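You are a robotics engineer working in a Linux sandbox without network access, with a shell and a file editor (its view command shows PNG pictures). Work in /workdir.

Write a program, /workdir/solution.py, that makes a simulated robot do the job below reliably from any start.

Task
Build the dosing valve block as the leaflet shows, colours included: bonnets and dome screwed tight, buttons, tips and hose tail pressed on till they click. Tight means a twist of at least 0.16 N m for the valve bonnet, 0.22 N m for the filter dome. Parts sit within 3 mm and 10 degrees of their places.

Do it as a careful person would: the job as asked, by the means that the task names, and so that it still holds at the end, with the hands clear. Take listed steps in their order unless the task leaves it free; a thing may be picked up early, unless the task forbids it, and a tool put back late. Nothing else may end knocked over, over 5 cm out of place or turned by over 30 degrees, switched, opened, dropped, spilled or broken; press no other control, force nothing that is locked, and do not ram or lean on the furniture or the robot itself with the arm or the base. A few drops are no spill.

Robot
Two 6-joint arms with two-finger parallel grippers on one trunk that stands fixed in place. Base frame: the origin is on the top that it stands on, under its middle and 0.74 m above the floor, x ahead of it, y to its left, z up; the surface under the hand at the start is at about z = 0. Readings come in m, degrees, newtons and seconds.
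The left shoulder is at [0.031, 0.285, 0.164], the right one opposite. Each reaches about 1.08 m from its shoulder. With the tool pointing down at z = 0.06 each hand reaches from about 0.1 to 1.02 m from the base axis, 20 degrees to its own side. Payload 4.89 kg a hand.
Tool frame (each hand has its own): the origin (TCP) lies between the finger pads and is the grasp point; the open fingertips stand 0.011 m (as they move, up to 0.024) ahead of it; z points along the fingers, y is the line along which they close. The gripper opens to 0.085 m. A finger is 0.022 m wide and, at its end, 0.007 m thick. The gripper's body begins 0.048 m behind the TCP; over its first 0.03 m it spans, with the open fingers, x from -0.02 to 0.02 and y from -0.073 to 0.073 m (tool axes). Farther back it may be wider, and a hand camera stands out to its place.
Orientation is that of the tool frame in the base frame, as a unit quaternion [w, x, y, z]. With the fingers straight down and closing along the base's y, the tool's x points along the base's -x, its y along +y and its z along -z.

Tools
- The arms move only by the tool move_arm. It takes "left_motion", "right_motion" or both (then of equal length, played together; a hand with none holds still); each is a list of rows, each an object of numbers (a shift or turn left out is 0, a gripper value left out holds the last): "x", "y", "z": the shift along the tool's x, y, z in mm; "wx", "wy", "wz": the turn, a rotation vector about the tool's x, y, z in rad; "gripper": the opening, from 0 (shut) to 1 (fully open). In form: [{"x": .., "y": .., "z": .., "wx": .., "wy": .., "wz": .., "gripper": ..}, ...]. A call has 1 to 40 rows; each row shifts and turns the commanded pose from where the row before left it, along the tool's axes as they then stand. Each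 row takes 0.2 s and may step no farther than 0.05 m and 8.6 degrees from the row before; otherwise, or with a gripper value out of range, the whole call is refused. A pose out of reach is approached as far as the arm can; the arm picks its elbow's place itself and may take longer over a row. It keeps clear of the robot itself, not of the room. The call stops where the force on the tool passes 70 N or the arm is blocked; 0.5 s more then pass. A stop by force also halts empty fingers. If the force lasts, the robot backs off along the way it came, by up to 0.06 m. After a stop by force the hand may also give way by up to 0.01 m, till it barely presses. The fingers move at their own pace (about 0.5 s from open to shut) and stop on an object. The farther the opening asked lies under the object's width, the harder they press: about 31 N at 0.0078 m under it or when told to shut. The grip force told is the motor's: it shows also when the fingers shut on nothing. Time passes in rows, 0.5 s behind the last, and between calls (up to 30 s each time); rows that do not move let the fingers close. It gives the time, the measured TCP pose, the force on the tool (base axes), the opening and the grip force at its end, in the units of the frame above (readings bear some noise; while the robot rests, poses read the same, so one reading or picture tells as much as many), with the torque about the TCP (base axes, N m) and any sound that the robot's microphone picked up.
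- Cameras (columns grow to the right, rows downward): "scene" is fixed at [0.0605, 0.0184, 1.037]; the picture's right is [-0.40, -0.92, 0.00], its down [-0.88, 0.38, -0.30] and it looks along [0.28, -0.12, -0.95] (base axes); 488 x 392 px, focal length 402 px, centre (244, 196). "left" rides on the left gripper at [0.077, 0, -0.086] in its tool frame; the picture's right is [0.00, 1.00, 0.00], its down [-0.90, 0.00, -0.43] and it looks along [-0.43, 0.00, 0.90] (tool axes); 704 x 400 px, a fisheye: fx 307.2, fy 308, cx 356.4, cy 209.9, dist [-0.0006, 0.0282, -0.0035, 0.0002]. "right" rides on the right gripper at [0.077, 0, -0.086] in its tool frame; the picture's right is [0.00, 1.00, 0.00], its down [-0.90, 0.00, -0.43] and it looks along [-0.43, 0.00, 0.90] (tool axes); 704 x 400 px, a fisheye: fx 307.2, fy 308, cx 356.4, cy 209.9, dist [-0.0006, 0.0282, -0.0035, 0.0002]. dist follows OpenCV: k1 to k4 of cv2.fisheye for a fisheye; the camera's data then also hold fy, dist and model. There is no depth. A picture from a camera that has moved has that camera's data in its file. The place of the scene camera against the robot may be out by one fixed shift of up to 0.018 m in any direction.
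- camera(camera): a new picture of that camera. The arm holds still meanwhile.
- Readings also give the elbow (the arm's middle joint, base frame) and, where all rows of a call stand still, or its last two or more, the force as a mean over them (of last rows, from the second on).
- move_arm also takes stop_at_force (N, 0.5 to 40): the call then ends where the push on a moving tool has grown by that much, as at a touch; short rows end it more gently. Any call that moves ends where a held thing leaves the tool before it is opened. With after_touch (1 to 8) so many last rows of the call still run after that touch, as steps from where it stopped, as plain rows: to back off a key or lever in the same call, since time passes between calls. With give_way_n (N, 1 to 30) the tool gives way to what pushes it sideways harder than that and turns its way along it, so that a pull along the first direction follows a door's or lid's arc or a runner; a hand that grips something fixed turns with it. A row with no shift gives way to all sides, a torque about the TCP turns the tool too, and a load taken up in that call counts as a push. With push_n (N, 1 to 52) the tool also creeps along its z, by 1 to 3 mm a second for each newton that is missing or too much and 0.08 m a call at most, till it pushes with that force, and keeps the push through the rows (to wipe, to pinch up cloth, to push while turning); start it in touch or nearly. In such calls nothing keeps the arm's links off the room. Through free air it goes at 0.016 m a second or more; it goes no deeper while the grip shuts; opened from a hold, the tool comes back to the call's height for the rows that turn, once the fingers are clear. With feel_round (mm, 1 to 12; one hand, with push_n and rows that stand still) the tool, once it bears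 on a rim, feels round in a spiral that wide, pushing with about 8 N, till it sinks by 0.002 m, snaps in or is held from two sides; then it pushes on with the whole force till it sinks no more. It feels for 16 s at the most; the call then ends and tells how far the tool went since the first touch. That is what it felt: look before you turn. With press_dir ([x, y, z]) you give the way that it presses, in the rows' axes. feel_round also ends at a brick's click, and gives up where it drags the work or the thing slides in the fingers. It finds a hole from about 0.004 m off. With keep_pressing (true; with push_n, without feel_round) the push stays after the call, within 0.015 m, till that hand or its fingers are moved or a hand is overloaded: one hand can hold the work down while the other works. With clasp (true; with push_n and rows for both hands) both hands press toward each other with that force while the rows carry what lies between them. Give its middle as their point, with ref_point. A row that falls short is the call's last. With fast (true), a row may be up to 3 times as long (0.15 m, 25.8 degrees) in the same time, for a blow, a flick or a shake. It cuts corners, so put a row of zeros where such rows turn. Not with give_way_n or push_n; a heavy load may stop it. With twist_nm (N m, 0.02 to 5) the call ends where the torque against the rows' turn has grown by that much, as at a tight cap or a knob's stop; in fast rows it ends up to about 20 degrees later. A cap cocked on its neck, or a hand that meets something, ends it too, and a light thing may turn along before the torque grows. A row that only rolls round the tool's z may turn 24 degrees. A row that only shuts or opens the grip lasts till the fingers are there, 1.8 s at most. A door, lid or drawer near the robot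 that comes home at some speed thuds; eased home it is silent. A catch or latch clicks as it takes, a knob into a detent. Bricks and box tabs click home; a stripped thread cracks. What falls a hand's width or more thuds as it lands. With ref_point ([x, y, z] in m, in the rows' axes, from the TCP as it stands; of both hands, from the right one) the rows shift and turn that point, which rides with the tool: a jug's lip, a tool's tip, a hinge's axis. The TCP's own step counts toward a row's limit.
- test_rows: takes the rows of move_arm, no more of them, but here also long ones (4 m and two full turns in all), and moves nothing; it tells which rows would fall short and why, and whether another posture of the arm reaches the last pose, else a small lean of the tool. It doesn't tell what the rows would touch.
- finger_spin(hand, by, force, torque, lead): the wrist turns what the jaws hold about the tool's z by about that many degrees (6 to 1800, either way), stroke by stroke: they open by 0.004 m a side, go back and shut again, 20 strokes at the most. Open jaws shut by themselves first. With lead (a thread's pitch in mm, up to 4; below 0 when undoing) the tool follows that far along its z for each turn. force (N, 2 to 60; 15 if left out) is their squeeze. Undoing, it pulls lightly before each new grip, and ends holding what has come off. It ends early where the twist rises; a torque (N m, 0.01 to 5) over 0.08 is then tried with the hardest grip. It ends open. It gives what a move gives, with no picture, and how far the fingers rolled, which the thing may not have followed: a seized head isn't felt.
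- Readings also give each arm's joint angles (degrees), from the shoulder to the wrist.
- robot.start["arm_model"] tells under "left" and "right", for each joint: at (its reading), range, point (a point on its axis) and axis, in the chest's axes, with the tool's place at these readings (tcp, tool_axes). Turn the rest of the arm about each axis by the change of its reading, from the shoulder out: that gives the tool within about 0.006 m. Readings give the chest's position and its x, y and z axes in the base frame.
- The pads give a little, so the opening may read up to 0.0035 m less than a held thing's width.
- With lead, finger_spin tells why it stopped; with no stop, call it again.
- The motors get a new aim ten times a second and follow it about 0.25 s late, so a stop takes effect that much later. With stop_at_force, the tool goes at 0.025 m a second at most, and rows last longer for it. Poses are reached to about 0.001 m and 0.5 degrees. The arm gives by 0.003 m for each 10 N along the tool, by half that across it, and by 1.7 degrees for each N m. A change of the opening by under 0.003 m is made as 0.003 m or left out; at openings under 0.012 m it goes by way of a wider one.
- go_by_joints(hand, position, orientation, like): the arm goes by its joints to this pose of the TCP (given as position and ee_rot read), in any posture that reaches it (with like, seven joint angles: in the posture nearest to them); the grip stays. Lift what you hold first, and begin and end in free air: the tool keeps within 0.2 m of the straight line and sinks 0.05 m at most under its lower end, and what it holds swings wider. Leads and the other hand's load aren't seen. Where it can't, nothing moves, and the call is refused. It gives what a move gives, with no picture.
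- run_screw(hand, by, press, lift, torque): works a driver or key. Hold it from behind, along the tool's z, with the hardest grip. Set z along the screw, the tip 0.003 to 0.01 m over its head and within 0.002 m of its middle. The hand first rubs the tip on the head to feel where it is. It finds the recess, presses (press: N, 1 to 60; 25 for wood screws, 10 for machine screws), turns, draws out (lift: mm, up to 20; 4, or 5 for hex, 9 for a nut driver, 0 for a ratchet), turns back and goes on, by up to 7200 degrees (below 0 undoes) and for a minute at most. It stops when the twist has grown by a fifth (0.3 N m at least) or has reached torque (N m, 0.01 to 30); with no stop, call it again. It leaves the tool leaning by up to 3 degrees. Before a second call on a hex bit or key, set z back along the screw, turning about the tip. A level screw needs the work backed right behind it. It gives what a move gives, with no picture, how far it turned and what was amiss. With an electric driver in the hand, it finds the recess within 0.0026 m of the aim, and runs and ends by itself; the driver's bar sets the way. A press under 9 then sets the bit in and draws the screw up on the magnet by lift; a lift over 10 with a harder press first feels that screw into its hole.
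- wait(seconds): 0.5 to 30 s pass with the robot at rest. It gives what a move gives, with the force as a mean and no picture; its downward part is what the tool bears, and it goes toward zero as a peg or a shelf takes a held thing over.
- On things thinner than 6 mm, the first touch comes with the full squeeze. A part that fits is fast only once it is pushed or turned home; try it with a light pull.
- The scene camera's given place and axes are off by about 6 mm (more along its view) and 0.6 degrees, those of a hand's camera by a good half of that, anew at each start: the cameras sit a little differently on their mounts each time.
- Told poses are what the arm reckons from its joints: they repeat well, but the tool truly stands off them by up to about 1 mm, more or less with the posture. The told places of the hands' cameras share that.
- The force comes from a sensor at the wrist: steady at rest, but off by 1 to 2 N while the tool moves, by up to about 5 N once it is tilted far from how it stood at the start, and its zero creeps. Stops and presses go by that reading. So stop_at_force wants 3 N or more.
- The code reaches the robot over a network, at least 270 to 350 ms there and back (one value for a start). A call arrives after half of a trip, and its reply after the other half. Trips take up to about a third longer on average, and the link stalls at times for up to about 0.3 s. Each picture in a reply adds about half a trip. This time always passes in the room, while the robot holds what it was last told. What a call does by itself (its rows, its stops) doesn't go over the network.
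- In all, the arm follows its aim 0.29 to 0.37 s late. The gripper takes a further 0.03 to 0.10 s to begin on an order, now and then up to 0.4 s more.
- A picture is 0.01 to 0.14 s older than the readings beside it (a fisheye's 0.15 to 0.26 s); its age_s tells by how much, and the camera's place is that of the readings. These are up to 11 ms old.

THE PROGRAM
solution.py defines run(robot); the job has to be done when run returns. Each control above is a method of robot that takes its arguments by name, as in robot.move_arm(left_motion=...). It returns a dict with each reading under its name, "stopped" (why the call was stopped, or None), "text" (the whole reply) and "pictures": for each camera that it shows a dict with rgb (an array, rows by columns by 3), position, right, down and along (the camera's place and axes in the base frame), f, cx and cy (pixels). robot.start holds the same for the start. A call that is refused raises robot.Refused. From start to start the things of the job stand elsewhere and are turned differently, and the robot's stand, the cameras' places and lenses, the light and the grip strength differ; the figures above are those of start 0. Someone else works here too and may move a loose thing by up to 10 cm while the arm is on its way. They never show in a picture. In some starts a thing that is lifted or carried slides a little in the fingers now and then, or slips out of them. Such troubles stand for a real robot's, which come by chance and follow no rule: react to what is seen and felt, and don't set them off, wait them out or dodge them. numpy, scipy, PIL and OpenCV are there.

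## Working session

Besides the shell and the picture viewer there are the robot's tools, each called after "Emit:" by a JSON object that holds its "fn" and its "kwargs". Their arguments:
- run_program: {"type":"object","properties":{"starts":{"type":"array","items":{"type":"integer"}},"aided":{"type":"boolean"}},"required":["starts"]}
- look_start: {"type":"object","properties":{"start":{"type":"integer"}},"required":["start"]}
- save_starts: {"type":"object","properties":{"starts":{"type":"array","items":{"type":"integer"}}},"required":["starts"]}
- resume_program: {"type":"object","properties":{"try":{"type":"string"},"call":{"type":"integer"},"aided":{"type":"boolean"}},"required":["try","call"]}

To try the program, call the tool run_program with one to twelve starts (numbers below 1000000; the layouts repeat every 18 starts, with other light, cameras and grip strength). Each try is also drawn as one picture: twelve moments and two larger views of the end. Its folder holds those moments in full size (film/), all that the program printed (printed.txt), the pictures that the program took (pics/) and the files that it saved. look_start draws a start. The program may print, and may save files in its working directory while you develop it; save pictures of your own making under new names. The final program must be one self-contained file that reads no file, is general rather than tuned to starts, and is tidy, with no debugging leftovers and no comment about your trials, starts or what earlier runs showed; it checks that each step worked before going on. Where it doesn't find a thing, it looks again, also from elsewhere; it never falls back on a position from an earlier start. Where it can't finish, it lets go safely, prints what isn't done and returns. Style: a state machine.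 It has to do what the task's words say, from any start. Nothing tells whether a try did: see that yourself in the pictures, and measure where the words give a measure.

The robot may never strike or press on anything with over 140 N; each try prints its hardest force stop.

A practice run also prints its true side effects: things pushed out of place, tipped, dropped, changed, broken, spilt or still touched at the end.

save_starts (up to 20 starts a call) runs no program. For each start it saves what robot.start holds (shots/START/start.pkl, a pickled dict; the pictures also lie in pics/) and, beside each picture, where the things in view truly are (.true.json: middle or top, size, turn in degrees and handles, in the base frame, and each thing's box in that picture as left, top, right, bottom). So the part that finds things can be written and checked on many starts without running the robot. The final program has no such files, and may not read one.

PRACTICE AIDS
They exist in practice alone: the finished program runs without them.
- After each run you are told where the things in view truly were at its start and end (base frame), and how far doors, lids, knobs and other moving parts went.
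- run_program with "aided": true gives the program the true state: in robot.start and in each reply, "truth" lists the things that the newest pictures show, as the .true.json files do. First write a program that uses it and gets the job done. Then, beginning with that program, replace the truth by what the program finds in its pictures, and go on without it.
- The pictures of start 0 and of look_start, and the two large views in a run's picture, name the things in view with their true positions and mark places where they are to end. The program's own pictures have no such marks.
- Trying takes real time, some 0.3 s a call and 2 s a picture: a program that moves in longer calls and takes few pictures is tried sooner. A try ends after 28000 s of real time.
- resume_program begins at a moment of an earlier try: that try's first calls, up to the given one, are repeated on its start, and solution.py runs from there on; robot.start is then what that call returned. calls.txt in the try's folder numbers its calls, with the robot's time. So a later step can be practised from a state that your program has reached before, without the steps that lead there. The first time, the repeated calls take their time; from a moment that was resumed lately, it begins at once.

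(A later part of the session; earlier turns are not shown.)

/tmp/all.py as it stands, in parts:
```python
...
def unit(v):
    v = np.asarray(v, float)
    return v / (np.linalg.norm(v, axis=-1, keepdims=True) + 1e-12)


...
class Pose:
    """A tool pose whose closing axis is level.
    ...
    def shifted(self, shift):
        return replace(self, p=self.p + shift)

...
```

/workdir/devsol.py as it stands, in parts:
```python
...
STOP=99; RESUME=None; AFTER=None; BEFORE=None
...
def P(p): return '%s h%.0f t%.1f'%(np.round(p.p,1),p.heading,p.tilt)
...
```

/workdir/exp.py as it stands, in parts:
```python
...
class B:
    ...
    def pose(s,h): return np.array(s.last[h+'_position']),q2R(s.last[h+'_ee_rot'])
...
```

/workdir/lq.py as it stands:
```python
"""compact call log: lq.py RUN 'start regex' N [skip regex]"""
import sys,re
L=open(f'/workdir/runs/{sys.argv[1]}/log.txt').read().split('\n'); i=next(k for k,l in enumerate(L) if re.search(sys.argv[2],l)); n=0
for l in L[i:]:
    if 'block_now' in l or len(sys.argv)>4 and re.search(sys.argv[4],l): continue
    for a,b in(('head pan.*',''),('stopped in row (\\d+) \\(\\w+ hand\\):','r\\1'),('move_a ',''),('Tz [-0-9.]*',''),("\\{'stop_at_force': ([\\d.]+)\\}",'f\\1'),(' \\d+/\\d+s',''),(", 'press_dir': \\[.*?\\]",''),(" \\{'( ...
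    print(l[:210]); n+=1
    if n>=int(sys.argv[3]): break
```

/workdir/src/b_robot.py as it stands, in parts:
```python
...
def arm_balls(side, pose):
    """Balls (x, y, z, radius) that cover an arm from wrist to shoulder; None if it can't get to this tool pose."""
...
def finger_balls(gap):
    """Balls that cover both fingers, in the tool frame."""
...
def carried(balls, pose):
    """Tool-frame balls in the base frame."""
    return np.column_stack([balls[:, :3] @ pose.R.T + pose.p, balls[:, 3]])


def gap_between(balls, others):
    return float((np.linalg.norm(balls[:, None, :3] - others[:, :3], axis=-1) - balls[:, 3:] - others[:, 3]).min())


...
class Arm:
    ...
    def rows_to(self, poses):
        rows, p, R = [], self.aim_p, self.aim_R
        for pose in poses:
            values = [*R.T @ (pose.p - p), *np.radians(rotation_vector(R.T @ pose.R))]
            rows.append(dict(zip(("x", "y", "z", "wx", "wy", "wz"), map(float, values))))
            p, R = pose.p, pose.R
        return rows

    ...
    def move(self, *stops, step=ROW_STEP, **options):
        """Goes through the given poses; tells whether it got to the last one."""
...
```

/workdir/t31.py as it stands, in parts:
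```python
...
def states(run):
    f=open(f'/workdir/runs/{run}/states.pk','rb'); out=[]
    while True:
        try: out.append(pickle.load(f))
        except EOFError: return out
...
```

Emit:
{"fn": "run_program", "kwargs": {"starts": [67,59,68,60,85,70,71,72,73,74,75,81], "aided": true}}

```text
start 67: the program ran to its end; ended at 1887 s after 859 calls; force stops 0; side effects: none; picture: runs/026_start67/film.png
truly, at the start (base frame, m): valve seat middle [0.255, 0.115, 0.016], turned -90.0 degrees; blue valve stem middle [0.442, -0.076, 0.045], turned 150.0 degrees; valve spring middle [0.436, 0.197, 0.019], turned 61.0 degrees; white nozzle middle [0.31, 0.092, 0.027], turned 144.0 degrees; valve seat middle [0.278, -0.336, 0.016], turned -155.0 degrees; red valve stem middle [0.415, -0.305, 0.045], turned -90.0 degrees; valve spring middle [0.415, -0.375, 0.019], turned -90.0 degrees; black nozzle middle [0.335, -0.305, 0.027], turned -90.0 degrees; inlet filter middle [0.268, -0.083, 0.03], turned 158.0 degrees; bowl gasket middle [0.205, -0.165, 0.019], turned -90.0 degrees; valve bonnet middle [0.34, 0.178, 0.029], turned 35.0 degrees; blue valve button middle [0.225, 0.205, 0.017], turned -90.0 degrees; valve bonnet middle [0.315, -0.395, 0.035], turned -90.0 degrees; red valve button middle [0.225, -0.395, 0.017], turned -90.0 degrees; filter dome middle [0.385, 0.255, 0.037], turned -90.0 degrees; hose tail middle [0.205, -0.035, 0.032], turned -90.0 degrees
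truly, at the end (base frame, m): blue valve stem middle [0.375, -0.095, 0.079], turned 150.0 degrees; white nozzle middle [0.323, -0.095, 0.044], turned 144.0 degrees; black nozzle middle [0.323, -0.185, 0.044], turned -88.0 degrees; inlet filter middle [0.375, -0.005, 0.074], turned 159.0 degrees; bowl gasket middle [0.375, -0.004, 0.045], turned -15.0 degrees; valve bonnet middle [0.375, -0.185, 0.071], turned 153.0 degrees; blue valve button middle [0.375, -0.095, 0.114], turned -90.0 degrees; yellow metering tip middle [0.323, -0.095, 0.066], turned -90.0 degrees; valve bonnet middle [0.375, -0.095, 0.071], turned -82.0 degrees; red valve button middle [0.375, -0.185, 0.114], turned -90.0 degrees; purple metering tip middle [0.323, -0.185, 0.066], turned 138.0 degrees; filter dome middle [0.375, -0.005, 0.076], turned -98.0 degrees; hose tail middle [0.323, -0.005, 0.054], turned -90.0 degrees; orange team shirt middle [0.354, -0.657, 0.05], its own corners (two of the hem, then the upper outer ends) [[0.436, -0.678, 0.002], [0.402, -0.662, 0.001], [0.452, -0.565, 0.011], [0.42, -0.613, 0.001]], the middle of its top edge [0.337, -0.672, 0.1], 12% lying open; table football ball middle [0.335, 0.355, 0.022], turned 90.0 degrees
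done 18 t1887 cpu148 1:check 1:check 1:check 1:check 1:check 1:check 17:approach 17:approach 17:plan 17:shove 17:approach 17:plan 17:shove 17:approach

start 59: the program ran to its end; ended at 1504 s after 642 calls; force stops 0; side effects: none; picture: runs/026_start59/film.png
truly, at the start (base frame, m): valve seat middle [0.305, 0.115, 0.016], turned -90.0 degrees; blue valve stem middle [0.491, -0.075, 0.045], turned 40.0 degrees; valve spring middle [0.497, 0.083, 0.019], turned -153.0 degrees; white nozzle middle [0.419, 0.206, 0.027], turned 165.0 degrees; valve seat middle [0.196, -0.22, 0.016], turned 63.0 degrees; red valve stem middle [0.465, -0.305, 0.045], turned -90.0 degrees; valve spring middle [0.465, -0.375, 0.019], turned -90.0 degrees; black nozzle middle [0.385, -0.305, 0.027], turned -90.0 degrees; inlet filter middle [0.321, -0.235, 0.03], turned -167.0 degrees; bowl gasket middle [0.255, -0.165, 0.019], turned -90.0 degrees; valve bonnet middle [0.553, 0.174, 0.02], turned -123.0 degrees; blue valve button middle [0.275, 0.205, 0.017], turned -90.0 degrees; yellow metering tip middle [0.255, 0.045, 0.026], turned -90.0 degrees; valve bonnet middle [0.365, -0.395, 0.035], turned -90.0 degrees; red valve button middle [0.275, -0.395, 0.017], turned -90.0 degrees; purple metering tip middle [0.179, -0.138, 0.007], turned 138.0 degrees
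truly, at the end (base frame, m): blue valve stem middle [0.424, -0.095, 0.079], turned 41.0 degrees; white nozzle middle [0.373, -0.095, 0.044], turned 165.0 degrees; black nozzle middle [0.372, -0.185, 0.044], turned -85.0 degrees; inlet filter middle [0.424, -0.005, 0.074], turned -168.0 degrees; bowl gasket middle [0.424, -0.005, 0.045], turned -164.0 degrees; valve bonnet middle [0.424, -0.185, 0.071], turned 133.0 degrees; blue valve button middle [0.424, -0.095, 0.114], turned -90.0 degrees; yellow metering tip middle [0.373, -0.095, 0.066], turned -90.0 degrees; valve bonnet middle [0.424, -0.095, 0.071], turned -82.0 degrees; red valve button middle [0.424, -0.185, 0.114], turned -90.0 degrees; purple metering tip middle [0.372, -0.185, 0.066], turned -94.0 degrees; filter dome middle [0.424, -0.005, 0.076], turned -100.0 degrees; hose tail middle [0.372, -0.005, 0.054], turned -89.0 degrees; orange team shirt middle [0.404, -0.657, 0.05], its own corners (two of the hem, then the upper outer ends) [[0.486, -0.678, 0.002], [0.452, -0.662, 0.001], [0.502, -0.565, 0.011], [0.47, -0.613, 0.001]], the middle of its top edge [0.387, -0.672, 0.1], 12% lying open; table football ball middle [0.385, 0.355, 0.022], turned 90.0 degrees
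done 18 t1504 cpu73 10:lost 10:search

start 68: the program ran to its end; ended at 1492 s after 624 calls; force stops 0; side effects: none; picture: runs/026_start68/film.png
truly, at the start (base frame, m): valve seat middle [0.305, 0.115, 0.016], turned -90.0 degrees; blue valve stem middle [0.529, 0.151, 0.036], turned 79.0 degrees; valve spring middle [0.368, 0.126, 0.019], turned -114.0 degrees; white nozzle middle [0.537, 0.193, 0.018], turned -99.0 degrees; valve seat middle [0.25, -0.103, 0.016], turned 55.0 degrees; red valve stem middle [0.465, -0.305, 0.045], turned -90.0 degrees; valve spring middle [0.465, -0.375, 0.019], turned -90.0 degrees; black nozzle middle [0.385, -0.305, 0.027], turned -90.0 degrees; inlet filter middle [0.152, -0.201, 0.021], turned 78.0 degrees; bowl gasket middle [0.255, -0.165, 0.019], turned -90.0 degrees; valve bonnet middle [0.428, 0.106, 0.028], turned -37.0 degrees; blue valve button middle [0.275, 0.205, 0.017], turned -90.0 degrees; yellow metering tip middle [0.255, 0.045, 0.026], turned -90.0 degrees; valve bonnet middle [0.365, -0.395, 0.035], turned -90.0 degrees; red valve button middle [0.275, -0.395, 0.017], turned -90.0 degrees; purple metering tip middle [0.183, -0.267, 0.007], turned -65.0 degrees
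truly, at the end (base frame, m): blue valve stem middle [0.425, -0.095, 0.079], turned 79.0 degrees; white nozzle middle [0.373, -0.095, 0.044], turned -95.0 degrees; black nozzle middle [0.373, -0.185, 0.044], turned -90.0 degrees; inlet filter middle [0.425, -0.005, 0.074], turned 78.0 degrees; bowl gasket middle [0.425, -0.004, 0.045], turned -15.0 degrees; valve bonnet middle [0.425, -0.185, 0.071], turned 30.0 degrees; blue valve button middle [0.425, -0.095, 0.114], turned -90.0 degrees; yellow metering tip middle [0.373, -0.095, 0.066], turned -89.0 degrees; valve bonnet middle [0.425, -0.095, 0.071], turned -82.0 degrees; red valve button middle [0.425, -0.185, 0.114], turned -90.0 degrees; purple metering tip middle [0.374, -0.185, 0.066], turned 153.0 degrees; filter dome middle [0.425, -0.005, 0.076], turned -100.0 degrees; hose tail middle [0.373, -0.005, 0.054], turned -90.0 degrees; orange team shirt middle [0.404, -0.657, 0.05], its own corners (two of the hem, then the upper outer ends) [[0.486, -0.678, 0.002], [0.452, -0.662, 0.001], [0.502, -0.565, 0.011], [0.47, -0.613, 0.001]], the middle of its top edge [0.387, -0.672, 0.1], 12% lying open; table football ball middle [0.385, 0.355, 0.022], turned 90.0 degrees
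done 18 t1492 cpu64 17:plan 17:shove 17:plan 17:shove

start 60: the program ran to its end; ended at 1526 s after 624 calls; force stops 0; side effects: none; picture: runs/026_start60/film.png
truly, at the start (base frame, m): valve seat middle [0.305, 0.115, 0.016], turned -90.0 degrees; blue valve stem middle [0.425, 0.205, 0.045], turned -175.0 degrees; valve spring middle [0.355, 0.148, 0.019], turned 92.0 degrees; white nozzle middle [0.487, 0.145, 0.027], turned -90.0 degrees; valve seat middle [0.188, -0.317, 0.012], turned -170.0 degrees; red valve stem middle [0.465, -0.305, 0.045], turned -90.0 degrees; valve spring middle [0.465, -0.375, 0.019], turned -90.0 degrees; black nozzle middle [0.385, -0.305, 0.027], turned -90.0 degrees; inlet filter middle [0.319, -0.264, 0.03], turned -73.0 degrees; bowl gasket middle [0.255, -0.165, 0.019], turned -90.0 degrees; valve bonnet middle [0.442, 0.097, 0.029], turned -51.0 degrees; blue valve button middle [0.275, 0.205, 0.017], turned -90.0 degrees; yellow metering tip middle [0.255, 0.045, 0.026], turned -90.0 degrees; valve bonnet middle [0.365, -0.395, 0.035], turned -90.0 degrees; red valve button middle [0.275, -0.395, 0.017], turned -90.0 degrees; purple metering tip middle [0.169, -0.264, 0.007], turned 21.0 degrees
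truly, at the end (base frame, m): blue valve stem middle [0.425, -0.095, 0.079], turned -175.0 degrees; white nozzle middle [0.373, -0.095, 0.044], turned -90.0 degrees; black nozzle middle [0.373, -0.185, 0.044], turned -89.0 degrees; inlet filter middle [0.425, -0.005, 0.074], turned -73.0 degrees; bowl gasket middle [0.424, -0.004, 0.045], turned -15.0 degrees; valve bonnet middle [0.424, -0.185, 0.071], turned 142.0 degrees; blue valve button middle [0.425, -0.095, 0.114], turned -90.0 degrees; yellow metering tip middle [0.373, -0.095, 0.066], turned -90.0 degrees; valve bonnet middle [0.424, -0.095, 0.071], turned -83.0 degrees; red valve button middle [0.424, -0.185, 0.114], turned -90.0 degrees; purple metering tip middle [0.373, -0.185, 0.066], turned 178.0 degrees; filter dome middle [0.424, -0.005, 0.076], turned -101.0 degrees; hose tail middle [0.372, -0.005, 0.054], turned -90.0 degrees; orange team shirt middle [0.404, -0.657, 0.05], its own corners (two of the hem, then the upper outer ends) [[0.486, -0.678, 0.002], [0.452, -0.662, 0.001], [0.502, -0.565, 0.011], [0.47, -0.613, 0.001]], the middle of its top edge [0.387, -0.672, 0.1], 12% lying open; table football ball middle [0.385, 0.355, 0.022], turned 90.0 degrees
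done 18 t1526 cpu102 2:approach

start 85: the program ran to its end; ended at 1633 s after 721 calls; force stops 0; side effects: none; picture: runs/026_start85/film.png
truly, at the start (base frame, m): valve seat middle [0.255, 0.115, 0.016], turned -90.0 degrees; blue valve stem middle [0.442, -0.076, 0.045], turned 150.0 degrees; valve spring middle [0.436, 0.197, 0.019], turned 61.0 degrees; white nozzle middle [0.31, 0.092, 0.027], turned 144.0 degrees; valve seat middle [0.278, -0.336, 0.016], turned -155.0 degrees; red valve stem middle [0.415, -0.305, 0.045], turned -90.0 degrees; valve spring middle [0.415, -0.375, 0.019], turned -90.0 degrees; black nozzle middle [0.335, -0.305, 0.027], turned -90.0 degrees; inlet filter middle [0.268, -0.083, 0.03], turned 158.0 degrees; bowl gasket middle [0.205, -0.165, 0.019], turned -90.0 degrees; valve bonnet middle [0.34, 0.178, 0.029], turned 35.0 degrees; blue valve button middle [0.225, 0.205, 0.017], turned -90.0 degrees; yellow metering tip middle [0.205, 0.045, 0.026], turned -90.0 degrees; valve bonnet middle [0.315, -0.395, 0.035], turned -90.0 degrees; red valve button middle [0.225, -0.395, 0.017], turned -90.0 degrees; purple metering tip middle [0.128, -0.317, 0.007], turned -166.0 degrees
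truly, at the end (base frame, m): blue valve stem middle [0.374, -0.095, 0.079], turned 150.0 degrees; white nozzle middle [0.323, -0.095, 0.044], turned 141.0 degrees; black nozzle middle [0.322, -0.185, 0.044], turned -90.0 degrees; inlet filter middle [0.375, -0.005, 0.074], turned 158.0 degrees; bowl gasket middle [0.375, -0.005, 0.045], turned -165.0 degrees; valve bonnet middle [0.375, -0.185, 0.071], turned -68.0 degrees; blue valve button middle [0.374, -0.095, 0.114], turned -91.0 degrees; yellow metering tip middle [0.323, -0.095, 0.066], turned -97.0 degrees; valve bonnet middle [0.375, -0.095, 0.071], turned -82.0 degrees; red valve button middle [0.375, -0.185, 0.114], turned -90.0 degrees; purple metering tip middle [0.123, -0.327, 0.007], turned -62.0 degrees; filter dome middle [0.375, -0.005, 0.076], turned -99.0 degrees; hose tail middle [0.323, -0.005, 0.054], turned -90.0 degrees; dosing kit board middle [0.3, -0.095, 0.011], turned -90.0 degrees; valve block middle [0.355, -0.095, 0.035], turned -90.0 degrees; table football ball middle [0.335, 0.355, 0.022], turned 90.0 degrees
Not done: purple tip (right)
done 17 t1633 cpu189 17:approach 17:approach 17:plan 17:shove 17:approach 17:plan 17:shove 17:plan 17:shove 17:plan 17:shove 17:approach 17:approach 17:plan

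start 70: the program ran to its end; ended at 1506 s after 614 calls; force stops 0; side effects: none; picture: runs/026_start70/film.png
truly, at the start (base frame, m): valve seat middle [0.305, 0.115, 0.016], turned -90.0 degrees; blue valve stem middle [0.351, 0.204, 0.045], turned -52.0 degrees; valve spring middle [0.489, 0.054, 0.019], turned 54.0 degrees; white nozzle middle [0.39, 0.149, 0.027], turned -172.0 degrees; valve seat middle [0.302, -0.244, 0.016], turned -132.0 degrees; red valve stem middle [0.465, -0.305, 0.045], turned -90.0 degrees; valve spring middle [0.465, -0.375, 0.019], turned -90.0 degrees; black nozzle middle [0.385, -0.305, 0.027], turned -90.0 degrees; inlet filter middle [0.232, -0.111, 0.03], turned -54.0 degrees; bowl gasket middle [0.255, -0.165, 0.019], turned -90.0 degrees; valve bonnet middle [0.537, 0.141, 0.019], turned -42.0 degrees; blue valve button middle [0.275, 0.205, 0.017], turned -90.0 degrees; yellow metering tip middle [0.255, 0.045, 0.026], turned -90.0 degrees; valve bonnet middle [0.365, -0.395, 0.035], turned -90.0 degrees; red valve button middle [0.275, -0.395, 0.017], turned -90.0 degrees; purple metering tip middle [0.346, -0.274, 0.016], turned 61.0 degrees
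truly, at the end (base frame, m): blue valve stem middle [0.424, -0.095, 0.079], turned -52.0 degrees; white nozzle middle [0.373, -0.095, 0.044], turned -172.0 degrees; black nozzle middle [0.373, -0.185, 0.044], turned -91.0 degrees; inlet filter middle [0.425, -0.005, 0.074], turned -53.0 degrees; bowl gasket middle [0.424, -0.006, 0.045], turned -179.0 degrees; valve bonnet middle [0.424, -0.185, 0.071], turned -67.0 degrees; blue valve button middle [0.424, -0.095, 0.114], turned -90.0 degrees; yellow metering tip middle [0.373, -0.095, 0.066], turned -90.0 degrees; valve bonnet middle [0.424, -0.095, 0.071], turned -83.0 degrees; red valve button middle [0.424, -0.185, 0.114], turned -76.0 degrees; purple metering tip middle [0.372, -0.185, 0.066], turned -172.0 degrees; filter dome middle [0.424, -0.005, 0.076], turned -99.0 degrees; hose tail middle [0.372, -0.005, 0.054], turned -90.0 degrees; orange team shirt middle [0.404, -0.657, 0.05], its own corners (two of the hem, then the upper outer ends) [[0.486, -0.678, 0.002], [0.452, -0.662, 0.001], [0.502, -0.565, 0.011], [0.47, -0.613, 0.001]], the middle of its top edge [0.387, -0.672, 0.1], 12% lying open; table football ball middle [0.385, 0.355, 0.022], turned 90.0 degrees
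done 18 t1506 cpu72 0:lost 0:search 7:inspect 7:search 17:approach 17:lost 17:search

start 71: the program ran to its end; ended at 1282 s after 522 calls; force stops 0; side effects: none; picture: runs/026_start71/film.png
truly, at the start (base frame, m): valve seat middle [0.305, 0.215, 0.016], turned -90.0 degrees; blue valve stem middle [0.537, 0.293, 0.036], turned 33.0 degrees; valve spring middle [0.476, 0.251, 0.019], turned -38.0 degrees; white nozzle middle [0.375, 0.252, 0.027], turned -34.0 degrees; valve seat middle [0.166, -0.121, 0.007], turned -41.0 degrees; red valve stem middle [0.465, -0.205, 0.045], turned -90.0 degrees; valve spring middle [0.465, -0.275, 0.019], turned -90.0 degrees; black nozzle middle [0.385, -0.205, 0.027], turned -90.0 degrees; inlet filter middle [0.317, -0.069, 0.03], turned -98.0 degrees; bowl gasket middle [0.255, -0.065, 0.019], turned -90.0 degrees; valve bonnet middle [0.365, 0.305, 0.035], turned -90.0 degrees; blue valve button middle [0.275, 0.305, 0.017], turned -90.0 degrees; yellow metering tip middle [0.255, 0.145, 0.026], turned -90.0 degrees; valve bonnet middle [0.365, -0.295, 0.035], turned -90.0 degrees; red valve button middle [0.275, -0.295, 0.017], turned -90.0 degrees; purple metering tip middle [0.24, -0.254, 0.016], turned 15.0 degrees
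truly, at the end (base frame, m): blue valve stem middle [0.425, 0.004, 0.079], turned 33.0 degrees; white nozzle middle [0.373, 0.005, 0.044], turned -33.0 degrees; black nozzle middle [0.373, -0.085, 0.044], turned -88.0 degrees; inlet filter middle [0.425, 0.095, 0.074], turned -98.0 degrees; bowl gasket middle [0.424, 0.095, 0.045], turned -164.0 degrees; valve bonnet middle [0.425, -0.085, 0.071], turned -81.0 degrees; blue valve button middle [0.425, 0.004, 0.114], turned -90.0 degrees; yellow metering tip middle [0.373, 0.005, 0.066], turned -90.0 degrees; valve bonnet middle [0.425, 0.005, 0.071], turned -82.0 degrees; red valve button middle [0.424, -0.085, 0.114], turned -90.0 degrees; purple metering tip middle [0.373, -0.085, 0.066], turned -171.0 degrees; filter dome middle [0.424, 0.095, 0.076], turned -97.0 degrees; hose tail middle [0.372, 0.095, 0.054], turned -90.0 degrees; orange team shirt middle [0.404, -0.557, 0.05], its own corners (two of the hem, then the upper outer ends) [[0.486, -0.578, 0.002], [0.452, -0.562, 0.001], [0.502, -0.465, 0.011], [0.47, -0.513, 0.001]], the middle of its top edge [0.387, -0.572, 0.1], 12% lying open; table football ball middle [0.385, 0.455, 0.022], turned 90.0 degrees
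done 18 t1282 cpu37

start 72: the program ran to its end; ended at 1539 s after 615 calls; force stops 0; side effects: none; picture: runs/026_start72/film.png
truly, at the start (base frame, m): valve seat middle [0.305, 0.115, 0.016], turned -90.0 degrees; blue valve stem middle [0.431, 0.095, 0.045], turned -94.0 degrees; valve spring middle [0.494, -0.081, 0.019], turned 122.0 degrees; white nozzle middle [0.4, 0.136, 0.027], turned 38.0 degrees; valve seat middle [0.146, -0.242, 0.007], turned 100.0 degrees; red valve stem middle [0.465, -0.305, 0.045], turned -90.0 degrees; valve spring middle [0.465, -0.375, 0.019], turned -90.0 degrees; black nozzle middle [0.385, -0.305, 0.027], turned -90.0 degrees; inlet filter middle [0.175, -0.181, 0.021], turned -30.0 degrees; bowl gasket middle [0.255, -0.165, 0.019], turned -90.0 degrees; valve bonnet middle [0.358, 0.195, 0.029], turned 26.0 degrees; blue valve button middle [0.275, 0.205, 0.017], turned -90.0 degrees; yellow metering tip middle [0.255, 0.045, 0.026], turned -90.0 degrees; valve bonnet middle [0.365, -0.395, 0.035], turned -90.0 degrees; red valve button middle [0.275, -0.395, 0.017], turned -90.0 degrees; purple metering tip middle [0.291, -0.231, 0.016], turned 75.0 degrees
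truly, at the end (base frame, m): blue valve stem middle [0.425, -0.095, 0.079], turned -94.0 degrees; white nozzle middle [0.373, -0.095, 0.044], turned 19.0 degrees; black nozzle middle [0.373, -0.185, 0.044], turned -125.0 degrees; inlet filter middle [0.425, -0.005, 0.074], turned -29.0 degrees; bowl gasket middle [0.424, -0.004, 0.045], turned -15.0 degrees; valve bonnet middle [0.425, -0.185, 0.071], turned -69.0 degrees; blue valve button middle [0.425, -0.095, 0.114], turned -90.0 degrees; yellow metering tip middle [0.373, -0.095, 0.066], turned -90.0 degrees; valve bonnet middle [0.424, -0.095, 0.071], turned -82.0 degrees; red valve button middle [0.425, -0.184, 0.114], turned -90.0 degrees; purple metering tip middle [0.373, -0.185, 0.066], turned -168.0 degrees; filter dome middle [0.424, -0.005, 0.076], turned -99.0 degrees; hose tail middle [0.372, -0.005, 0.054], turned -90.0 degrees; orange team shirt middle [0.404, -0.657, 0.05], its own corners (two of the hem, then the upper outer ends) [[0.486, -0.678, 0.002], [0.452, -0.662, 0.001], [0.502, -0.565, 0.011], [0.47, -0.613, 0.001]], the middle of its top edge [0.387, -0.672, 0.1], 12% lying open; table football ball middle [0.385, 0.355, 0.022], turned 90.0 degrees
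done 18 t1539 cpu65 1:insert 6:inspect 7:search 7:search 17:insert 17:insert

start 73: the program ran to its end; ended at 1344 s after 540 calls; force stops 0; side effects: none; picture: runs/026_start73/film.png
truly, at the start (base frame, m): valve seat middle [0.305, 0.165, 0.016], turned -90.0 degrees; blue valve stem middle [0.413, 0.22, 0.045], turned -86.0 degrees; valve spring middle [0.494, 0.199, 0.019], turned 16.0 degrees; white nozzle middle [0.35, 0.186, 0.027], turned -46.0 degrees; valve seat middle [0.216, -0.06, 0.016], turned -148.0 degrees; red valve stem middle [0.465, -0.255, 0.045], turned -90.0 degrees; valve spring middle [0.465, -0.325, 0.019], turned -90.0 degrees; black nozzle middle [0.385, -0.255, 0.027], turned -90.0 degrees; inlet filter middle [0.323, -0.298, 0.03], turned 126.0 degrees; bowl gasket middle [0.255, -0.115, 0.019], turned -90.0 degrees; valve bonnet middle [0.365, 0.255, 0.035], turned -90.0 degrees; blue valve button middle [0.275, 0.255, 0.017], turned -90.0 degrees; yellow metering tip middle [0.255, 0.095, 0.026], turned -90.0 degrees; valve bonnet middle [0.365, -0.345, 0.035], turned -90.0 degrees; red valve button middle [0.275, -0.345, 0.017], turned -90.0 degrees; purple metering tip middle [0.218, -0.16, 0.016], turned 176.0 degrees
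truly, at the end (base frame, m): white nozzle middle [0.373, -0.045, 0.044], turned -46.0 degrees; black nozzle middle [0.372, -0.135, 0.044], turned -85.0 degrees; inlet filter middle [0.425, 0.045, 0.074], turned 126.0 degrees; bowl gasket middle [0.425, 0.046, 0.045], turned -15.0 degrees; valve bonnet middle [0.424, -0.045, 0.071], turned -79.0 degrees; blue valve button middle [0.424, -0.045, 0.114], turned -90.0 degrees; yellow metering tip middle [0.373, -0.045, 0.066], turned -90.0 degrees; valve bonnet middle [0.424, -0.135, 0.071], turned -83.0 degrees; red valve button middle [0.424, -0.135, 0.114], turned -89.0 degrees; purple metering tip middle [0.372, -0.135, 0.066], turned 152.0 degrees; filter dome middle [0.424, 0.045, 0.076], turned -97.0 degrees; hose tail middle [0.372, 0.045, 0.054], turned -89.0 degrees; orange team shirt middle [0.404, -0.607, 0.05], its own corners (two of the hem, then the upper outer ends) [[0.486, -0.628, 0.002], [0.452, -0.612, 0.001], [0.502, -0.515, 0.011], [0.47, -0.563, 0.001]], the middle of its top edge [0.387, -0.622, 0.1], 12% lying open; table football ball middle [0.385, 0.405, 0.022], turned 90.0 degrees
done 18 t1343 cpu36

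start 74: the program ran to its end; ended at 1440 s after 612 calls; force stops 0; side effects: none; picture: runs/026_start74/film.png
truly, at the start (base frame, m): valve seat middle [0.305, 0.115, 0.016], turned -90.0 degrees; blue valve stem middle [0.46, 0.17, 0.045], turned -134.0 degrees; valve spring middle [0.538, 0.14, 0.01], turned -32.0 degrees; white nozzle middle [0.392, 0.171, 0.027], turned 62.0 degrees; valve seat middle [0.288, -0.099, 0.016], turned 6.0 degrees; red valve stem middle [0.465, -0.305, 0.045], turned -90.0 degrees; valve spring middle [0.465, -0.375, 0.019], turned -90.0 degrees; black nozzle middle [0.385, -0.305, 0.027], turned -90.0 degrees; inlet filter middle [0.134, -0.162, 0.021], turned 63.0 degrees; bowl gasket middle [0.255, -0.165, 0.019], turned -90.0 degrees; valve bonnet middle [0.598, 0.165, 0.02], turned 146.0 degrees; blue valve button middle [0.275, 0.205, 0.017], turned -90.0 degrees; yellow metering tip middle [0.255, 0.045, 0.026], turned -90.0 degrees; valve bonnet middle [0.365, -0.395, 0.035], turned -90.0 degrees; red valve button middle [0.275, -0.395, 0.017], turned -90.0 degrees; purple metering tip middle [0.334, -0.341, 0.016], turned 3.0 degrees
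truly, at the end (base frame, m): blue valve stem middle [0.424, -0.096, 0.079], turned -135.0 degrees; white nozzle middle [0.372, -0.096, 0.044], turned 60.0 degrees; black nozzle middle [0.372, -0.186, 0.044], turned -89.0 degrees; inlet filter middle [0.424, -0.006, 0.074], turned 63.0 degrees; bowl gasket middle [0.424, -0.006, 0.045], turned -15.0 degrees; valve bonnet middle [0.424, -0.185, 0.071], turned 155.0 degrees; blue valve button middle [0.424, -0.096, 0.114], turned -89.0 degrees; yellow metering tip middle [0.373, -0.096, 0.066], turned -89.0 degrees; valve bonnet middle [0.424, -0.095, 0.071], turned -81.0 degrees; red valve button middle [0.424, -0.185, 0.114], turned -90.0 degrees; purple metering tip middle [0.372, -0.186, 0.066], turned -171.0 degrees; filter dome middle [0.424, -0.005, 0.076], turned -101.0 degrees; hose tail middle [0.372, -0.005, 0.054], turned -90.0 degrees; orange team shirt middle [0.404, -0.657, 0.05], its own corners (two of the hem, then the upper outer ends) [[0.486, -0.678, 0.002], [0.452, -0.662, 0.001], [0.502, -0.565, 0.011], [0.47, -0.613, 0.001]], the middle of its top edge [0.387, -0.672, 0.1], 12% lying open; table football ball middle [0.385, 0.355, 0.022], turned 90.0 degrees
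done 18 t1440 cpu68 8:approach 8:inspect 8:search

start 75: the program ran to its end; ended at 1345 s after 572 calls; force stops 0; side effects: none; picture: runs/026_start75/film.png
truly, at the start (base frame, m): valve seat middle [0.305, 0.115, 0.016], turned -90.0 degrees; blue valve stem middle [0.493, -0.114, 0.045], turned -111.0 degrees; valve spring middle [0.429, 0.11, 0.019], turned -20.0 degrees; white nozzle middle [0.385, 0.115, 0.027], turned -90.0 degrees; valve seat middle [0.207, -0.18, 0.016], turned -14.0 degrees; red valve stem middle [0.465, -0.305, 0.045], turned -90.0 degrees; valve spring middle [0.465, -0.375, 0.019], turned -90.0 degrees; black nozzle middle [0.385, -0.305, 0.027], turned -90.0 degrees; inlet filter middle [0.219, -0.273, 0.03], turned 98.0 degrees; bowl gasket middle [0.255, -0.165, 0.019], turned -90.0 degrees; valve bonnet middle [0.398, 0.166, 0.029], turned -66.0 degrees; blue valve button middle [0.275, 0.205, 0.017], turned -90.0 degrees; yellow metering tip middle [0.255, 0.045, 0.026], turned -90.0 degrees; valve bonnet middle [0.365, -0.395, 0.035], turned -90.0 degrees; red valve button middle [0.275, -0.395, 0.017], turned -90.0 degrees; purple metering tip middle [0.206, -0.124, 0.016], turned 177.0 degrees
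truly, at the end (base frame, m): blue valve stem middle [0.424, -0.095, 0.079], turned -112.0 degrees; white nozzle middle [0.373, -0.095, 0.044], turned -84.0 degrees; black nozzle middle [0.372, -0.184, 0.044], turned -89.0 degrees; inlet filter middle [0.425, -0.005, 0.074], turned 128.0 degrees; bowl gasket middle [0.425, -0.006, 0.045], turned -15.0 degrees; valve bonnet middle [0.425, -0.185, 0.071], turned -104.0 degrees; blue valve button middle [0.424, -0.095, 0.114], turned -90.0 degrees; yellow metering tip middle [0.373, -0.095, 0.066], turned -89.0 degrees; valve bonnet middle [0.425, -0.095, 0.071], turned -82.0 degrees; red valve button middle [0.424, -0.185, 0.114], turned -90.0 degrees; purple metering tip middle [0.372, -0.184, 0.066], turned 138.0 degrees; filter dome middle [0.425, -0.005, 0.076], turned -99.0 degrees; hose tail middle [0.373, -0.005, 0.054], turned -90.0 degrees; orange team shirt middle [0.404, -0.657, 0.05], its own corners (two of the hem, then the upper outer ends) [[0.486, -0.678, 0.002], [0.452, -0.662, 0.001], [0.502, -0.565, 0.011], [0.47, -0.613, 0.001]], the middle of its top edge [0.387, -0.672, 0.1], 12% lying open; table football ball middle [0.385, 0.355, 0.022], turned 90.0 degrees
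done 18 t1345 cpu51

start 81: the program ran to its end; ended at 1527 s after 638 calls; force stops 0; side effects: none; picture: runs/026_start81/film.png
truly, at the start (base frame, m): valve seat middle [0.305, 0.115, 0.016], turned -90.0 degrees; blue valve stem middle [0.497, -0.194, 0.045], turned -14.0 degrees; valve spring middle [0.422, 0.093, 0.019], turned 51.0 degrees; white nozzle middle [0.547, 0.18, 0.011], turned -72.0 degrees; valve seat middle [0.213, -0.098, 0.016], turned -53.0 degrees; red valve stem middle [0.465, -0.305, 0.045], turned -90.0 degrees; valve spring middle [0.465, -0.375, 0.019], turned -90.0 degrees; black nozzle middle [0.385, -0.305, 0.027], turned -90.0 degrees; inlet filter middle [0.243, -0.3, 0.03], turned -85.0 degrees; bowl gasket middle [0.255, -0.165, 0.019], turned -90.0 degrees; valve bonnet middle [0.406, 0.156, 0.029], turned -69.0 degrees; blue valve button middle [0.275, 0.205, 0.017], turned -90.0 degrees; yellow metering tip middle [0.255, 0.045, 0.026], turned -90.0 degrees; valve bonnet middle [0.365, -0.395, 0.035], turned -90.0 degrees; red valve button middle [0.275, -0.395, 0.017], turned -90.0 degrees; purple metering tip middle [0.161, -0.209, 0.007], turned -137.0 degrees
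truly, at the end (base frame, m): blue valve stem middle [0.424, -0.095, 0.079], turned -14.0 degrees; white nozzle middle [0.373, -0.095, 0.044], turned -66.0 degrees; black nozzle middle [0.373, -0.185, 0.044], turned -90.0 degrees; inlet filter middle [0.425, -0.005, 0.074], turned -115.0 degrees; bowl gasket middle [0.424, -0.004, 0.045], turned -14.0 degrees; valve bonnet middle [0.424, -0.185, 0.071], turned -2.0 degrees; blue valve button middle [0.424, -0.095, 0.114], turned -90.0 degrees; yellow metering tip middle [0.372, -0.095, 0.066], turned -89.0 degrees; valve bonnet middle [0.424, -0.095, 0.071], turned -82.0 degrees; red valve button middle [0.424, -0.185, 0.114], turned -90.0 degrees; purple metering tip middle [0.373, -0.185, 0.066], turned 148.0 degrees; filter dome middle [0.424, -0.005, 0.076], turned -99.0 degrees; hose tail middle [0.372, -0.005, 0.054], turned -90.0 degrees; orange team shirt middle [0.404, -0.657, 0.05], its own corners (two of the hem, then the upper outer ends) [[0.486, -0.678, 0.002], [0.452, -0.662, 0.001], [0.502, -0.565, 0.011], [0.47, -0.613, 0.001]], the middle of its top edge [0.387, -0.672, 0.1], 12% lying open; table football ball middle [0.385, 0.355, 0.022], turned 90.0 degrees
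done 18 t1527 cpu69 17:lost 17:search
```

```bash
cd /workdir; python lq.py 026_start85 '== choose purple' 75 'pic ' | cut -c1-260
```

```text
== choose purple tip (right) 
== inspect purple tip (right) 
#507 r [144.6 -285.8 62.1] F [2.1 1.2 -0.5] g 84.8/0 
#510 r [111. -288.7 31.1] F [-0.5 0.4 -1.4] g 84.8/0 
#513 r [191.9 -274.8 88.9] F [1.4 1.6 0.2] g 84.8/0 
#514 r [146.4 -305.7 69. ] F [2. 1.3 0.2] g 84.8/0 
 examine purple tip [127.9 -316.6 7.4] l89.8 h-166 s1.25 snug 0.56 n3 
== plan purple tip (right) 
 right [138. -314. 24.8] h14 t50.0 open 25 > [369.5 -353.8 33.2] h-60 t49.8 STAGED 
== approach purple tip (right) 
#516 TEST right hand would fall short: row 8 (row 8: the arm would meet the robot's body; short by 0.007 m and 0.0 degrees; no clear posture reaches the last pose from here; it does with the tool turned by [-9.
== plan purple tip (right)
 right [138.1 -314. 22.5] h14 t60.0 open 25 > [238.9 -185.8 30.9] h120 t59.8 STAGED 
== approach purple tip (right)
#517 TEST right hand would fall short: row 8 (row 8: the arm would meet the robot's body; short by 0.006 m and 0.0 degrees; no clear posture reaches the last pose from here; it does with the tool turned by [-7.
== plan purple tip (right)
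 NO PLAN 
== clear purple tip (right)
== shove purple tip (right)
#519 r [167.8 -292.4 119.6] F [1.8 1. -0.6] g 84.8/0 
#520 r [167.8 -292.5 119.5] F [1.9 1. -0.8] g 0.0/26 
#521 r [146.9 -332.1 87.6] F [3.5 2.9 0.1] g 0.0/26 right hand out of reach, approached as far as the arm can: row 34 (row 34: the arm would meet the robot's body; short by 0.006 m and 0.0 degrees)
#522 TEST right hand would fall short: row 3 (row 3: the arm would meet the robot's body; short by 0.005 m and 0.0 degrees; no clear posture reaches the last pose from here; it does with the tool turned by [6.0
#524 r [145.5 -316.4 79.7] F [1.8 0.9 -0.6] g 0.0/26 
#526 r [145.6 -315.5 34.4] F [1.2 1.5 -1.5] g 0.0/26 f4.5 
#527 r [121. -291.4 34.8] F [1.4 0.8 -1.3] g 0.0/26 f4.5 
#528 r [120.7 -291.4 79.2] F [1.1 1.2 -1.6] g 0.0/26 
== inspect purple tip (right)
#530 r [120.9 -291.4 79.2] F [0.9 1.2 -1.8] g 0.0/26 
#531 r [121.2 -291.8 79.3] F [1.3 0.9 -1.8] g 85.3/0 
#532 r [110.6 -273.8 40.2] F [0.5 0.7 -0.3] g 85.3/0 
#535 r [110.6 -273.8 40.3] F [1. 1.1 -0.3] g 85.3/0 
#538 r [169.8 -298.4 32.4] F [4.8 2. 0.7] g 85.3/0 
 examine purple tip [113.9 -310.5 6.7] l90.4 h-152 s1.10 snug 0.61 n3 
== plan purple tip (right)
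 right [124.9 -304.7 24.8] h28 t50.0 open 25 > [370.6 -355.7 33.7] h-60 t50.4 STAGED 
== approach purple tip (right)
#540 TEST right hand would fall short: row 3 (row 3: the arm would meet the robot's body; short by 0.005 m and 0.0 degrees; no clear posture reaches the last pose from here; it does with the tool turned by [-9.
== plan purple tip (right)
 NO PLAN 
== clear purple tip (right)
== shove purple tip (right)
#542 r [195.5 -299. 115.7] F [3.6 2.4 0. ] g 85.3/0 
#543 r [195.5 -299. 115.6] F [3.2 2.4 -0.1] g 0.0/28 
#544 r [129.9 -315.3 86.8] F [3.4 2. -0.7] g 0.0/28 right hand out of reach, approached as far as the arm can: row 12 (row 12: the arm would meet the robot's body; short by 0.01 m and 0.0 degrees)
#545 TEST right hand would fall short: row 3 (row 3: the arm would meet the robot's body; short by 0.019 m and 0.0 degrees; no clear posture reaches the last pose from here)
#546 TEST right hand would fall short: row 3 (row 3: the arm would meet the robot's body; short by 0.004 m and 0.0 degrees; no clear posture reaches the last pose from here; it does with the tool turned by [8.0
== inspect purple tip (right)
#548 r [142.7 -293.9 106.3] F [3.2 1.7 -0.8] g 0.0/27 
#549 r [142.7 -293.8 106.1] F [2.9 1.8 -0.9] g 85.3/0 
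#550 r [114. -286.7 39.5] F [0.8 0.9 -0.8] g 85.3/0 
#553 r [113.8 -285.9 40. ] F [0.7 -0.2 -0.5] g 85.3/0 
#556 r [142.8 -294.1 31.1] F [3. 2.4 0.4] g 85.3/0 
 examine purple tip [113.6 -310.4 6.8] l88.7 h-152 s1.19 snug 0.53 n3 
== plan purple tip (right)
 NO PLAN 
== clear purple tip (right)
== shove purple tip (right)
#558 TEST right hand would fall short: row 4 (row 4: the arm would meet the robot's body; short by 0.011 m and 0.0 degrees; no clear posture reaches the last pose from here; it does with the tool turned by [0.0
#559 TEST right hand would fall short: row 3, 4 (row 3: the arm would meet the robot's body; short by 0.004 m and 8.0 degrees; no clear posture reaches the last pose from here; it does with the tool turned by [
#561 r [142.1 -294.1 115.8] F [3.2 2.1 -0.5] g 85.3/0 
#562 r [142.1 -294.1 115.6] F [3.4 2. -1. ] g 0.0/27 
#563 r [130.2 -316.3 86.4] F [2.4 1.7 -0.2] g 0.0/28 right hand out of reach, approached as far as the arm can: row 8 (row 8: the arm would meet the robot's body; short by 0.01 m and 0.0 degrees)
== inspect purple tip (right)
#565 r [142.8 -294.2 106.8] F [2.7 2.1 -0.9] g 0.0/28 
#566 r [142.8 -294.2 106.7] F [2.6 2.1 -0.7] g 85.3/0 
#567 r [113.3 -285.4 39.9] F [0.5 1.1 -0.4] g 85.3/0 
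#570 r [113.3 -286.4 39.4] F [1. 0.1 -0.7] g 85.3/0 
#573 r [142.6 -293.5 31. ] F [3.2 2.1 0. ] g 85.3/0 
 examine purple tip [113.6 -310.4 7. ] l85.9 h-152 s1.15 snug 0.50 n3 
== plan purple tip (right)
 NO PLAN 
== clear purple tip (right)
== shove purple tip (right)
#576 r [163.2 -281.5 115.8] F [4. 2. -0.2] g 85.3/0 
```

```bash
cd /workdir && python lq.py 026_start67 '== choose purple' 110 'pic ' | grep -v '^#[0-9]* [rl] \[.*g 8[45]\.' | cut -c1-200
```

```text
== choose purple tip (right) 
== inspect purple tip (right) 
 examine purple tip [128.7 -316.7 7.1] l90.7 h-166 s1.33 snug 0.58 n3 
== plan purple tip (right) 
 right [138.8 -314.1 24.6] h14 t50.0 open 25 > [361.3 -364.7 32.9] h-60 t50.7 STAGED 
== approach purple tip (right) 
#634 TEST right hand would fall short: row 8 (row 8: the arm would meet the robot's body; short by 0.007 m and 0.0 degrees; no clear posture reaches the last pose from here; it does with the tool turn
== plan purple tip (right)
 right [138.9 -314.1 22.3] h14 t60.0 open 25 > [240.1 -186.4 30.5] h120 t60.7 STAGED 
== approach purple tip (right)
#635 TEST right hand would fall short: row 8 (row 8: the arm would meet the robot's body; short by 0.007 m and 0.0 degrees; no clear posture reaches the last pose from here; it does with the tool turn
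== plan purple tip (right)
 NO PLAN 
== clear purple tip (right)
== shove purple tip (right)
#638 r [169.2 -293.6 119.9] F [-2.2 -0.4 -0.9] g 0.0/28 
#639 r [148.6 -332.7 87.4] F [-2.8 1. 1.1] g 0.0/27 right hand out of reach, approached as far as the arm can: row 34 (row 34: the arm would meet the robot's body; short by 0.006 m and 0.0 degrees)
#640 TEST right hand would fall short: row 3 (row 3: the arm would meet the robot's body; short by 0.006 m and 0.0 degrees; no clear posture reaches the last pose from here; it does with the tool turn
#642 r [145.8 -316. 79.1] F [-2.2 0.7 0.8] g 0.0/28 
#644 r [145.8 -315.8 34.2] F [-2.1 1.1 1.9] g 0.0/28 f4.5 
#645 r [134.4 -303.7 35.3] F [-2.8 0.3 4.2] g 0.0/29 f4.5 r8 TOUCH 
#646 r [133.8 -304.1 79.1] F [-2.5 0.9 0.3] g 0.0/28 
== inspect purple tip (right)
#648 r [134.4 -303.3 80.2] F [-2.1 1. 0.5] g 0.0/28 
 examine purple tip [124.1 -311.8 6.9] l90.6 h-164 s1.21 snug 0.58 n3 
== plan purple tip (right)
 right [133.3 -309.1 23.5] h16 t55.0 open 25 > [351.1 -347. 32. ] h120 t55.6 STAGED 
== approach purple tip (right)
#658 TEST right hand would fall short: row 3 (row 3: the arm would meet the robot's body; short by 0.009 m and 0.0 degrees; no clear posture reaches the last pose from here; it does with the tool turn
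== plan purple tip (right)
 NO PLAN 
== clear purple tip (right)
== shove purple tip (right)
#661 r [205.2 -307.9 116.2] F [-3.9 1.1 0.6] g 0.0/29 
#662 r [145.9 -326. 85.4] F [-3.2 0.8 0.9] g 0.0/28 right hand out of reach, approached as far as the arm can: row 9 (row 9: the arm would meet the robot's body; short by 0.009 m and 0.0 degrees)
#664 r [141.8 -311.3 79.4] F [-2.3 0.8 1. ] g 0.0/28 
#666 r [142.3 -310.9 34.5] F [-2.6 1.1 1.1] g 0.0/28 f4.5 
#667 r [117.4 -286.4 34. ] F [-1.5 0.9 1.5] g 0.0/24 f4.5 
#668 r [117.3 -286.9 78.3] F [-2.1 0.9 0.5] g 0.0/28 
== inspect purple tip (right)
#670 r [117.4 -286.9 79.4] F [-2.4 0.8 0.2] g 0.0/28 
 examine purple tip [108.8 -303.9 6.8] l92.3 h-155 s1.19 snug 0.59 n3 
== plan purple tip (right)
 right [116.5 -300.2 24.4] h25 t50.0 open 25 > [360.6 -363.4 32.8] h-60 t52.3 STAGED 
== approach purple tip (right)
#680 TEST right hand would fall short: row 3 (row 3: the arm would meet the robot's body; short by 0.01 m and 0.0 degrees; no clear posture reaches the last pose from here; it does with the tool turne
== plan purple tip (right)
 NO PLAN 
== clear purple tip (right)
== shove purple tip (right)
#683 r [191.7 -293.8 115.5] F [-4.1 0.8 0.5] g 0.0/28 
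#684 r [123.6 -309.9 85.1] F [-3. 1. 0.7] g 0.0/28 right hand out of reach, approached as far as the arm can: row 12 (row 12: the arm would meet the robot's body; short by 0.009 m and 0.0 degrees)
#685 TEST right hand would fall short: row 3 (row 3: the arm would meet the robot's body; short by 0.02 m and 0.0 degrees; no clear posture reaches the last pose from here)
#686 TEST right hand would fall short: row 2, 3 (row 2: the arm would meet the robot's body; short by 0.01 m and 17.0 degrees; no clear posture reaches the last pose from here; it does with the tool t
== inspect purple tip (right)
#688 r [123.7 -309.8 85.1] F [-2.9 1.1 0.7] g 0.0/28 
 examine purple tip [108.8 -304.1 6.6] l89.1 h-154 s1.24 snug 0.65 n3 
== plan purple tip (right)
 NO PLAN 
== clear purple tip (right)
== shove purple tip (right)
#698 TEST right hand would fall short: row 4 (row 4: the arm would meet the robot's body; short by 0.008 m and 0.0 degrees; no clear posture reaches the last pose from here; it does with the tool turn
#701 r [136.7 -287.3 70.5] F [-3.5 0.8 -0.1] g 0.0/29 
#702 r [126.9 -308.5 70.6] F [-3.1 1. 0.6] g 0.0/28 right hand out of reach, approached as far as the arm can: row 7 (row 7: the arm would meet the robot's body; short by 0.004 m and 8.0 degrees)
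#703 TEST right hand would fall short: row 1, 3 (row 1: the arm would meet the robot's body; short by 0.016 m and 0.0 degrees; no clear posture reaches the last pose from here)
== inspect purple tip (right)
#705 r [126.9 -308.4 70.6] F [-2.7 0.6 0.7] g 0.0/28 
 examine purple tip [108.9 -303.9 6.9] l86.3 h-154 s1.14 snug 0.60 n3 
== plan purple tip (right)
 NO PLAN 
== clear purple tip (right)
== shove purple tip (right)
#717 r [136.8 -287.9 98.7] F [-3.7 0.9 -0.7] g 0.0/25 
#718 r [106.7 -303.8 83.8] F [-2.8 1.3 1.1] g 0.0/25 right hand out of reach, approached as far as the arm can: row 12 (row 12: the arm would meet the robot's body; short by 0.005 m and 0.0 degrees)
#719 TEST right hand would fall short: row 1 (row 1: the arm would meet the robot's body; short by 0.05 m and 0.0 degrees; another posture of the arm reaches the last pose)
#720 TEST right hand would fall short: row 1, 2 (row 1: the arm would meet the robot's body; short by 0.007 m and 0.0 degrees; no clear posture reaches the last pose from here)
#722 r [80.5 -304.7 71.2] F [-3.5 0.8 0.9] g 0.0/25 
#723 TEST right hand would fall short: row 1 (row 1: the arm would meet the robot's body; short by 0.044 m and 0.0 degrees; another posture of the arm reaches the last pose)
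#725 r [138. -302.4 75. ] F [-3.1 0.6 1.2] g 0.0/25 
#727 r [138.1 -301.8 30.2] F [-3.7 0.5 1. ] g 0.0/25 f4.5 
#728 r [110.5 -282.9 30.3] F [-2.9 0.4 0.6] g 0.0/25 f4.5 
#729 r [110.3 -283. 75. ] F [-3.8 0.7 0.3] g 0.0/25 
== inspect purple tip (right)
#731 r [110.3 -283. 75. ] F [-3.5 0.8 0.3] g 0.0/25 
```

```bash
cd /workdir && grep -n "TEST" runs/026_start85/log.txt | head -3 | cut -c1-400; python - <<'E'
from t31 import *
print([(s['calls'],s['state']) for s in states('026_start85') if s['progress']==17][:6])
E
cat > cfg.py <<'E'
RESUME=('026_start85',515); STOP=0
def BEFORE(job,R):
    arm=job.arms[0]; out=[]; rng=np.random.default_rng(1)
    home=Pose(np.array([300.,-300,170]),20,30)
    arm.move(Pose(np.array([200.,-300,90]),arm.pose.heading,arm.pose.tilt),home)
    def test(target,grip=None):
        away=unit((target.p-SHOULDER)*[1,1,0]+[60,0,0])
        rows=arm.rows_to([replace(target,p=home.p),target.shifted(70*away),target])
        if grip is not None: rows[0]['gripper']=grip
        try: return R.r.test_rows(right_motion=rows)['text']
        except R.Refused as e: return 'REFUSED '+str(e)
    for gap in (85,0,25):
        arm.grip(gap)
        for t in (Pose(np.array([138.,-314,70]),14,50),Pose(np.array([144.,-325,79]),60,50)):
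            for grip in (None,0,.3,1): log(gap,P(t),grip,test(t,grip)[:170])
        n=0
        while n<220:
            t=Pose(rng.uniform([90,-480,22],[260,-180,230]),rng.uniform(-120,150),rng.uniform(-30,66)); l=arm_balls(-1,t)
            if l is None: continue
            d=gap_between(carried(np.vstack([finger_balls(gap),HAND_BODY]),t),l[-8:])
            if not 10<d<62 or carried(HAND_BODY,t)[:,2].min()<15: continue
            n+=1; out.append((gap,t.p,t.heading,t.tilt,test(t)))
        pickle.dump(out,open('probe.pk','wb'))
    pickle.dump(R.start.get('arm_model'),open('model.pk','wb'))
E
```

```text
708:#516 TEST right hand would fall short: row 8 (row 8: the arm would meet the robot's body; short by 0.007 m and 0.0 degrees; no clear posture reaches the last pose from here; it does with the tool turned by [-9.0, -2.0, 11.0] degrees about the base axes)
712:#517 TEST right hand would fall short: row 8 (row 8: the arm would meet the robot's body; short by 0.006 m and 0.0 degrees; no clear posture reaches the last pose from here; it does with the tool turned by [-7.0, -2.0, 13.0] degrees about the base axes)
720:#522 TEST right hand would fall short: row 3 (row 3: the arm would meet the robot's body; short by 0.005 m and 0.0 degrees; no clear posture reaches the last pose from here; it does with the tool turned by [6.0, -11.0, 8.0] degrees about the base axes)
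[(505, 'choose'), (505, 'inspect'), (515, 'plan'), (515, 'approach'), (516, 'plan'), (516, 'approach')]
```

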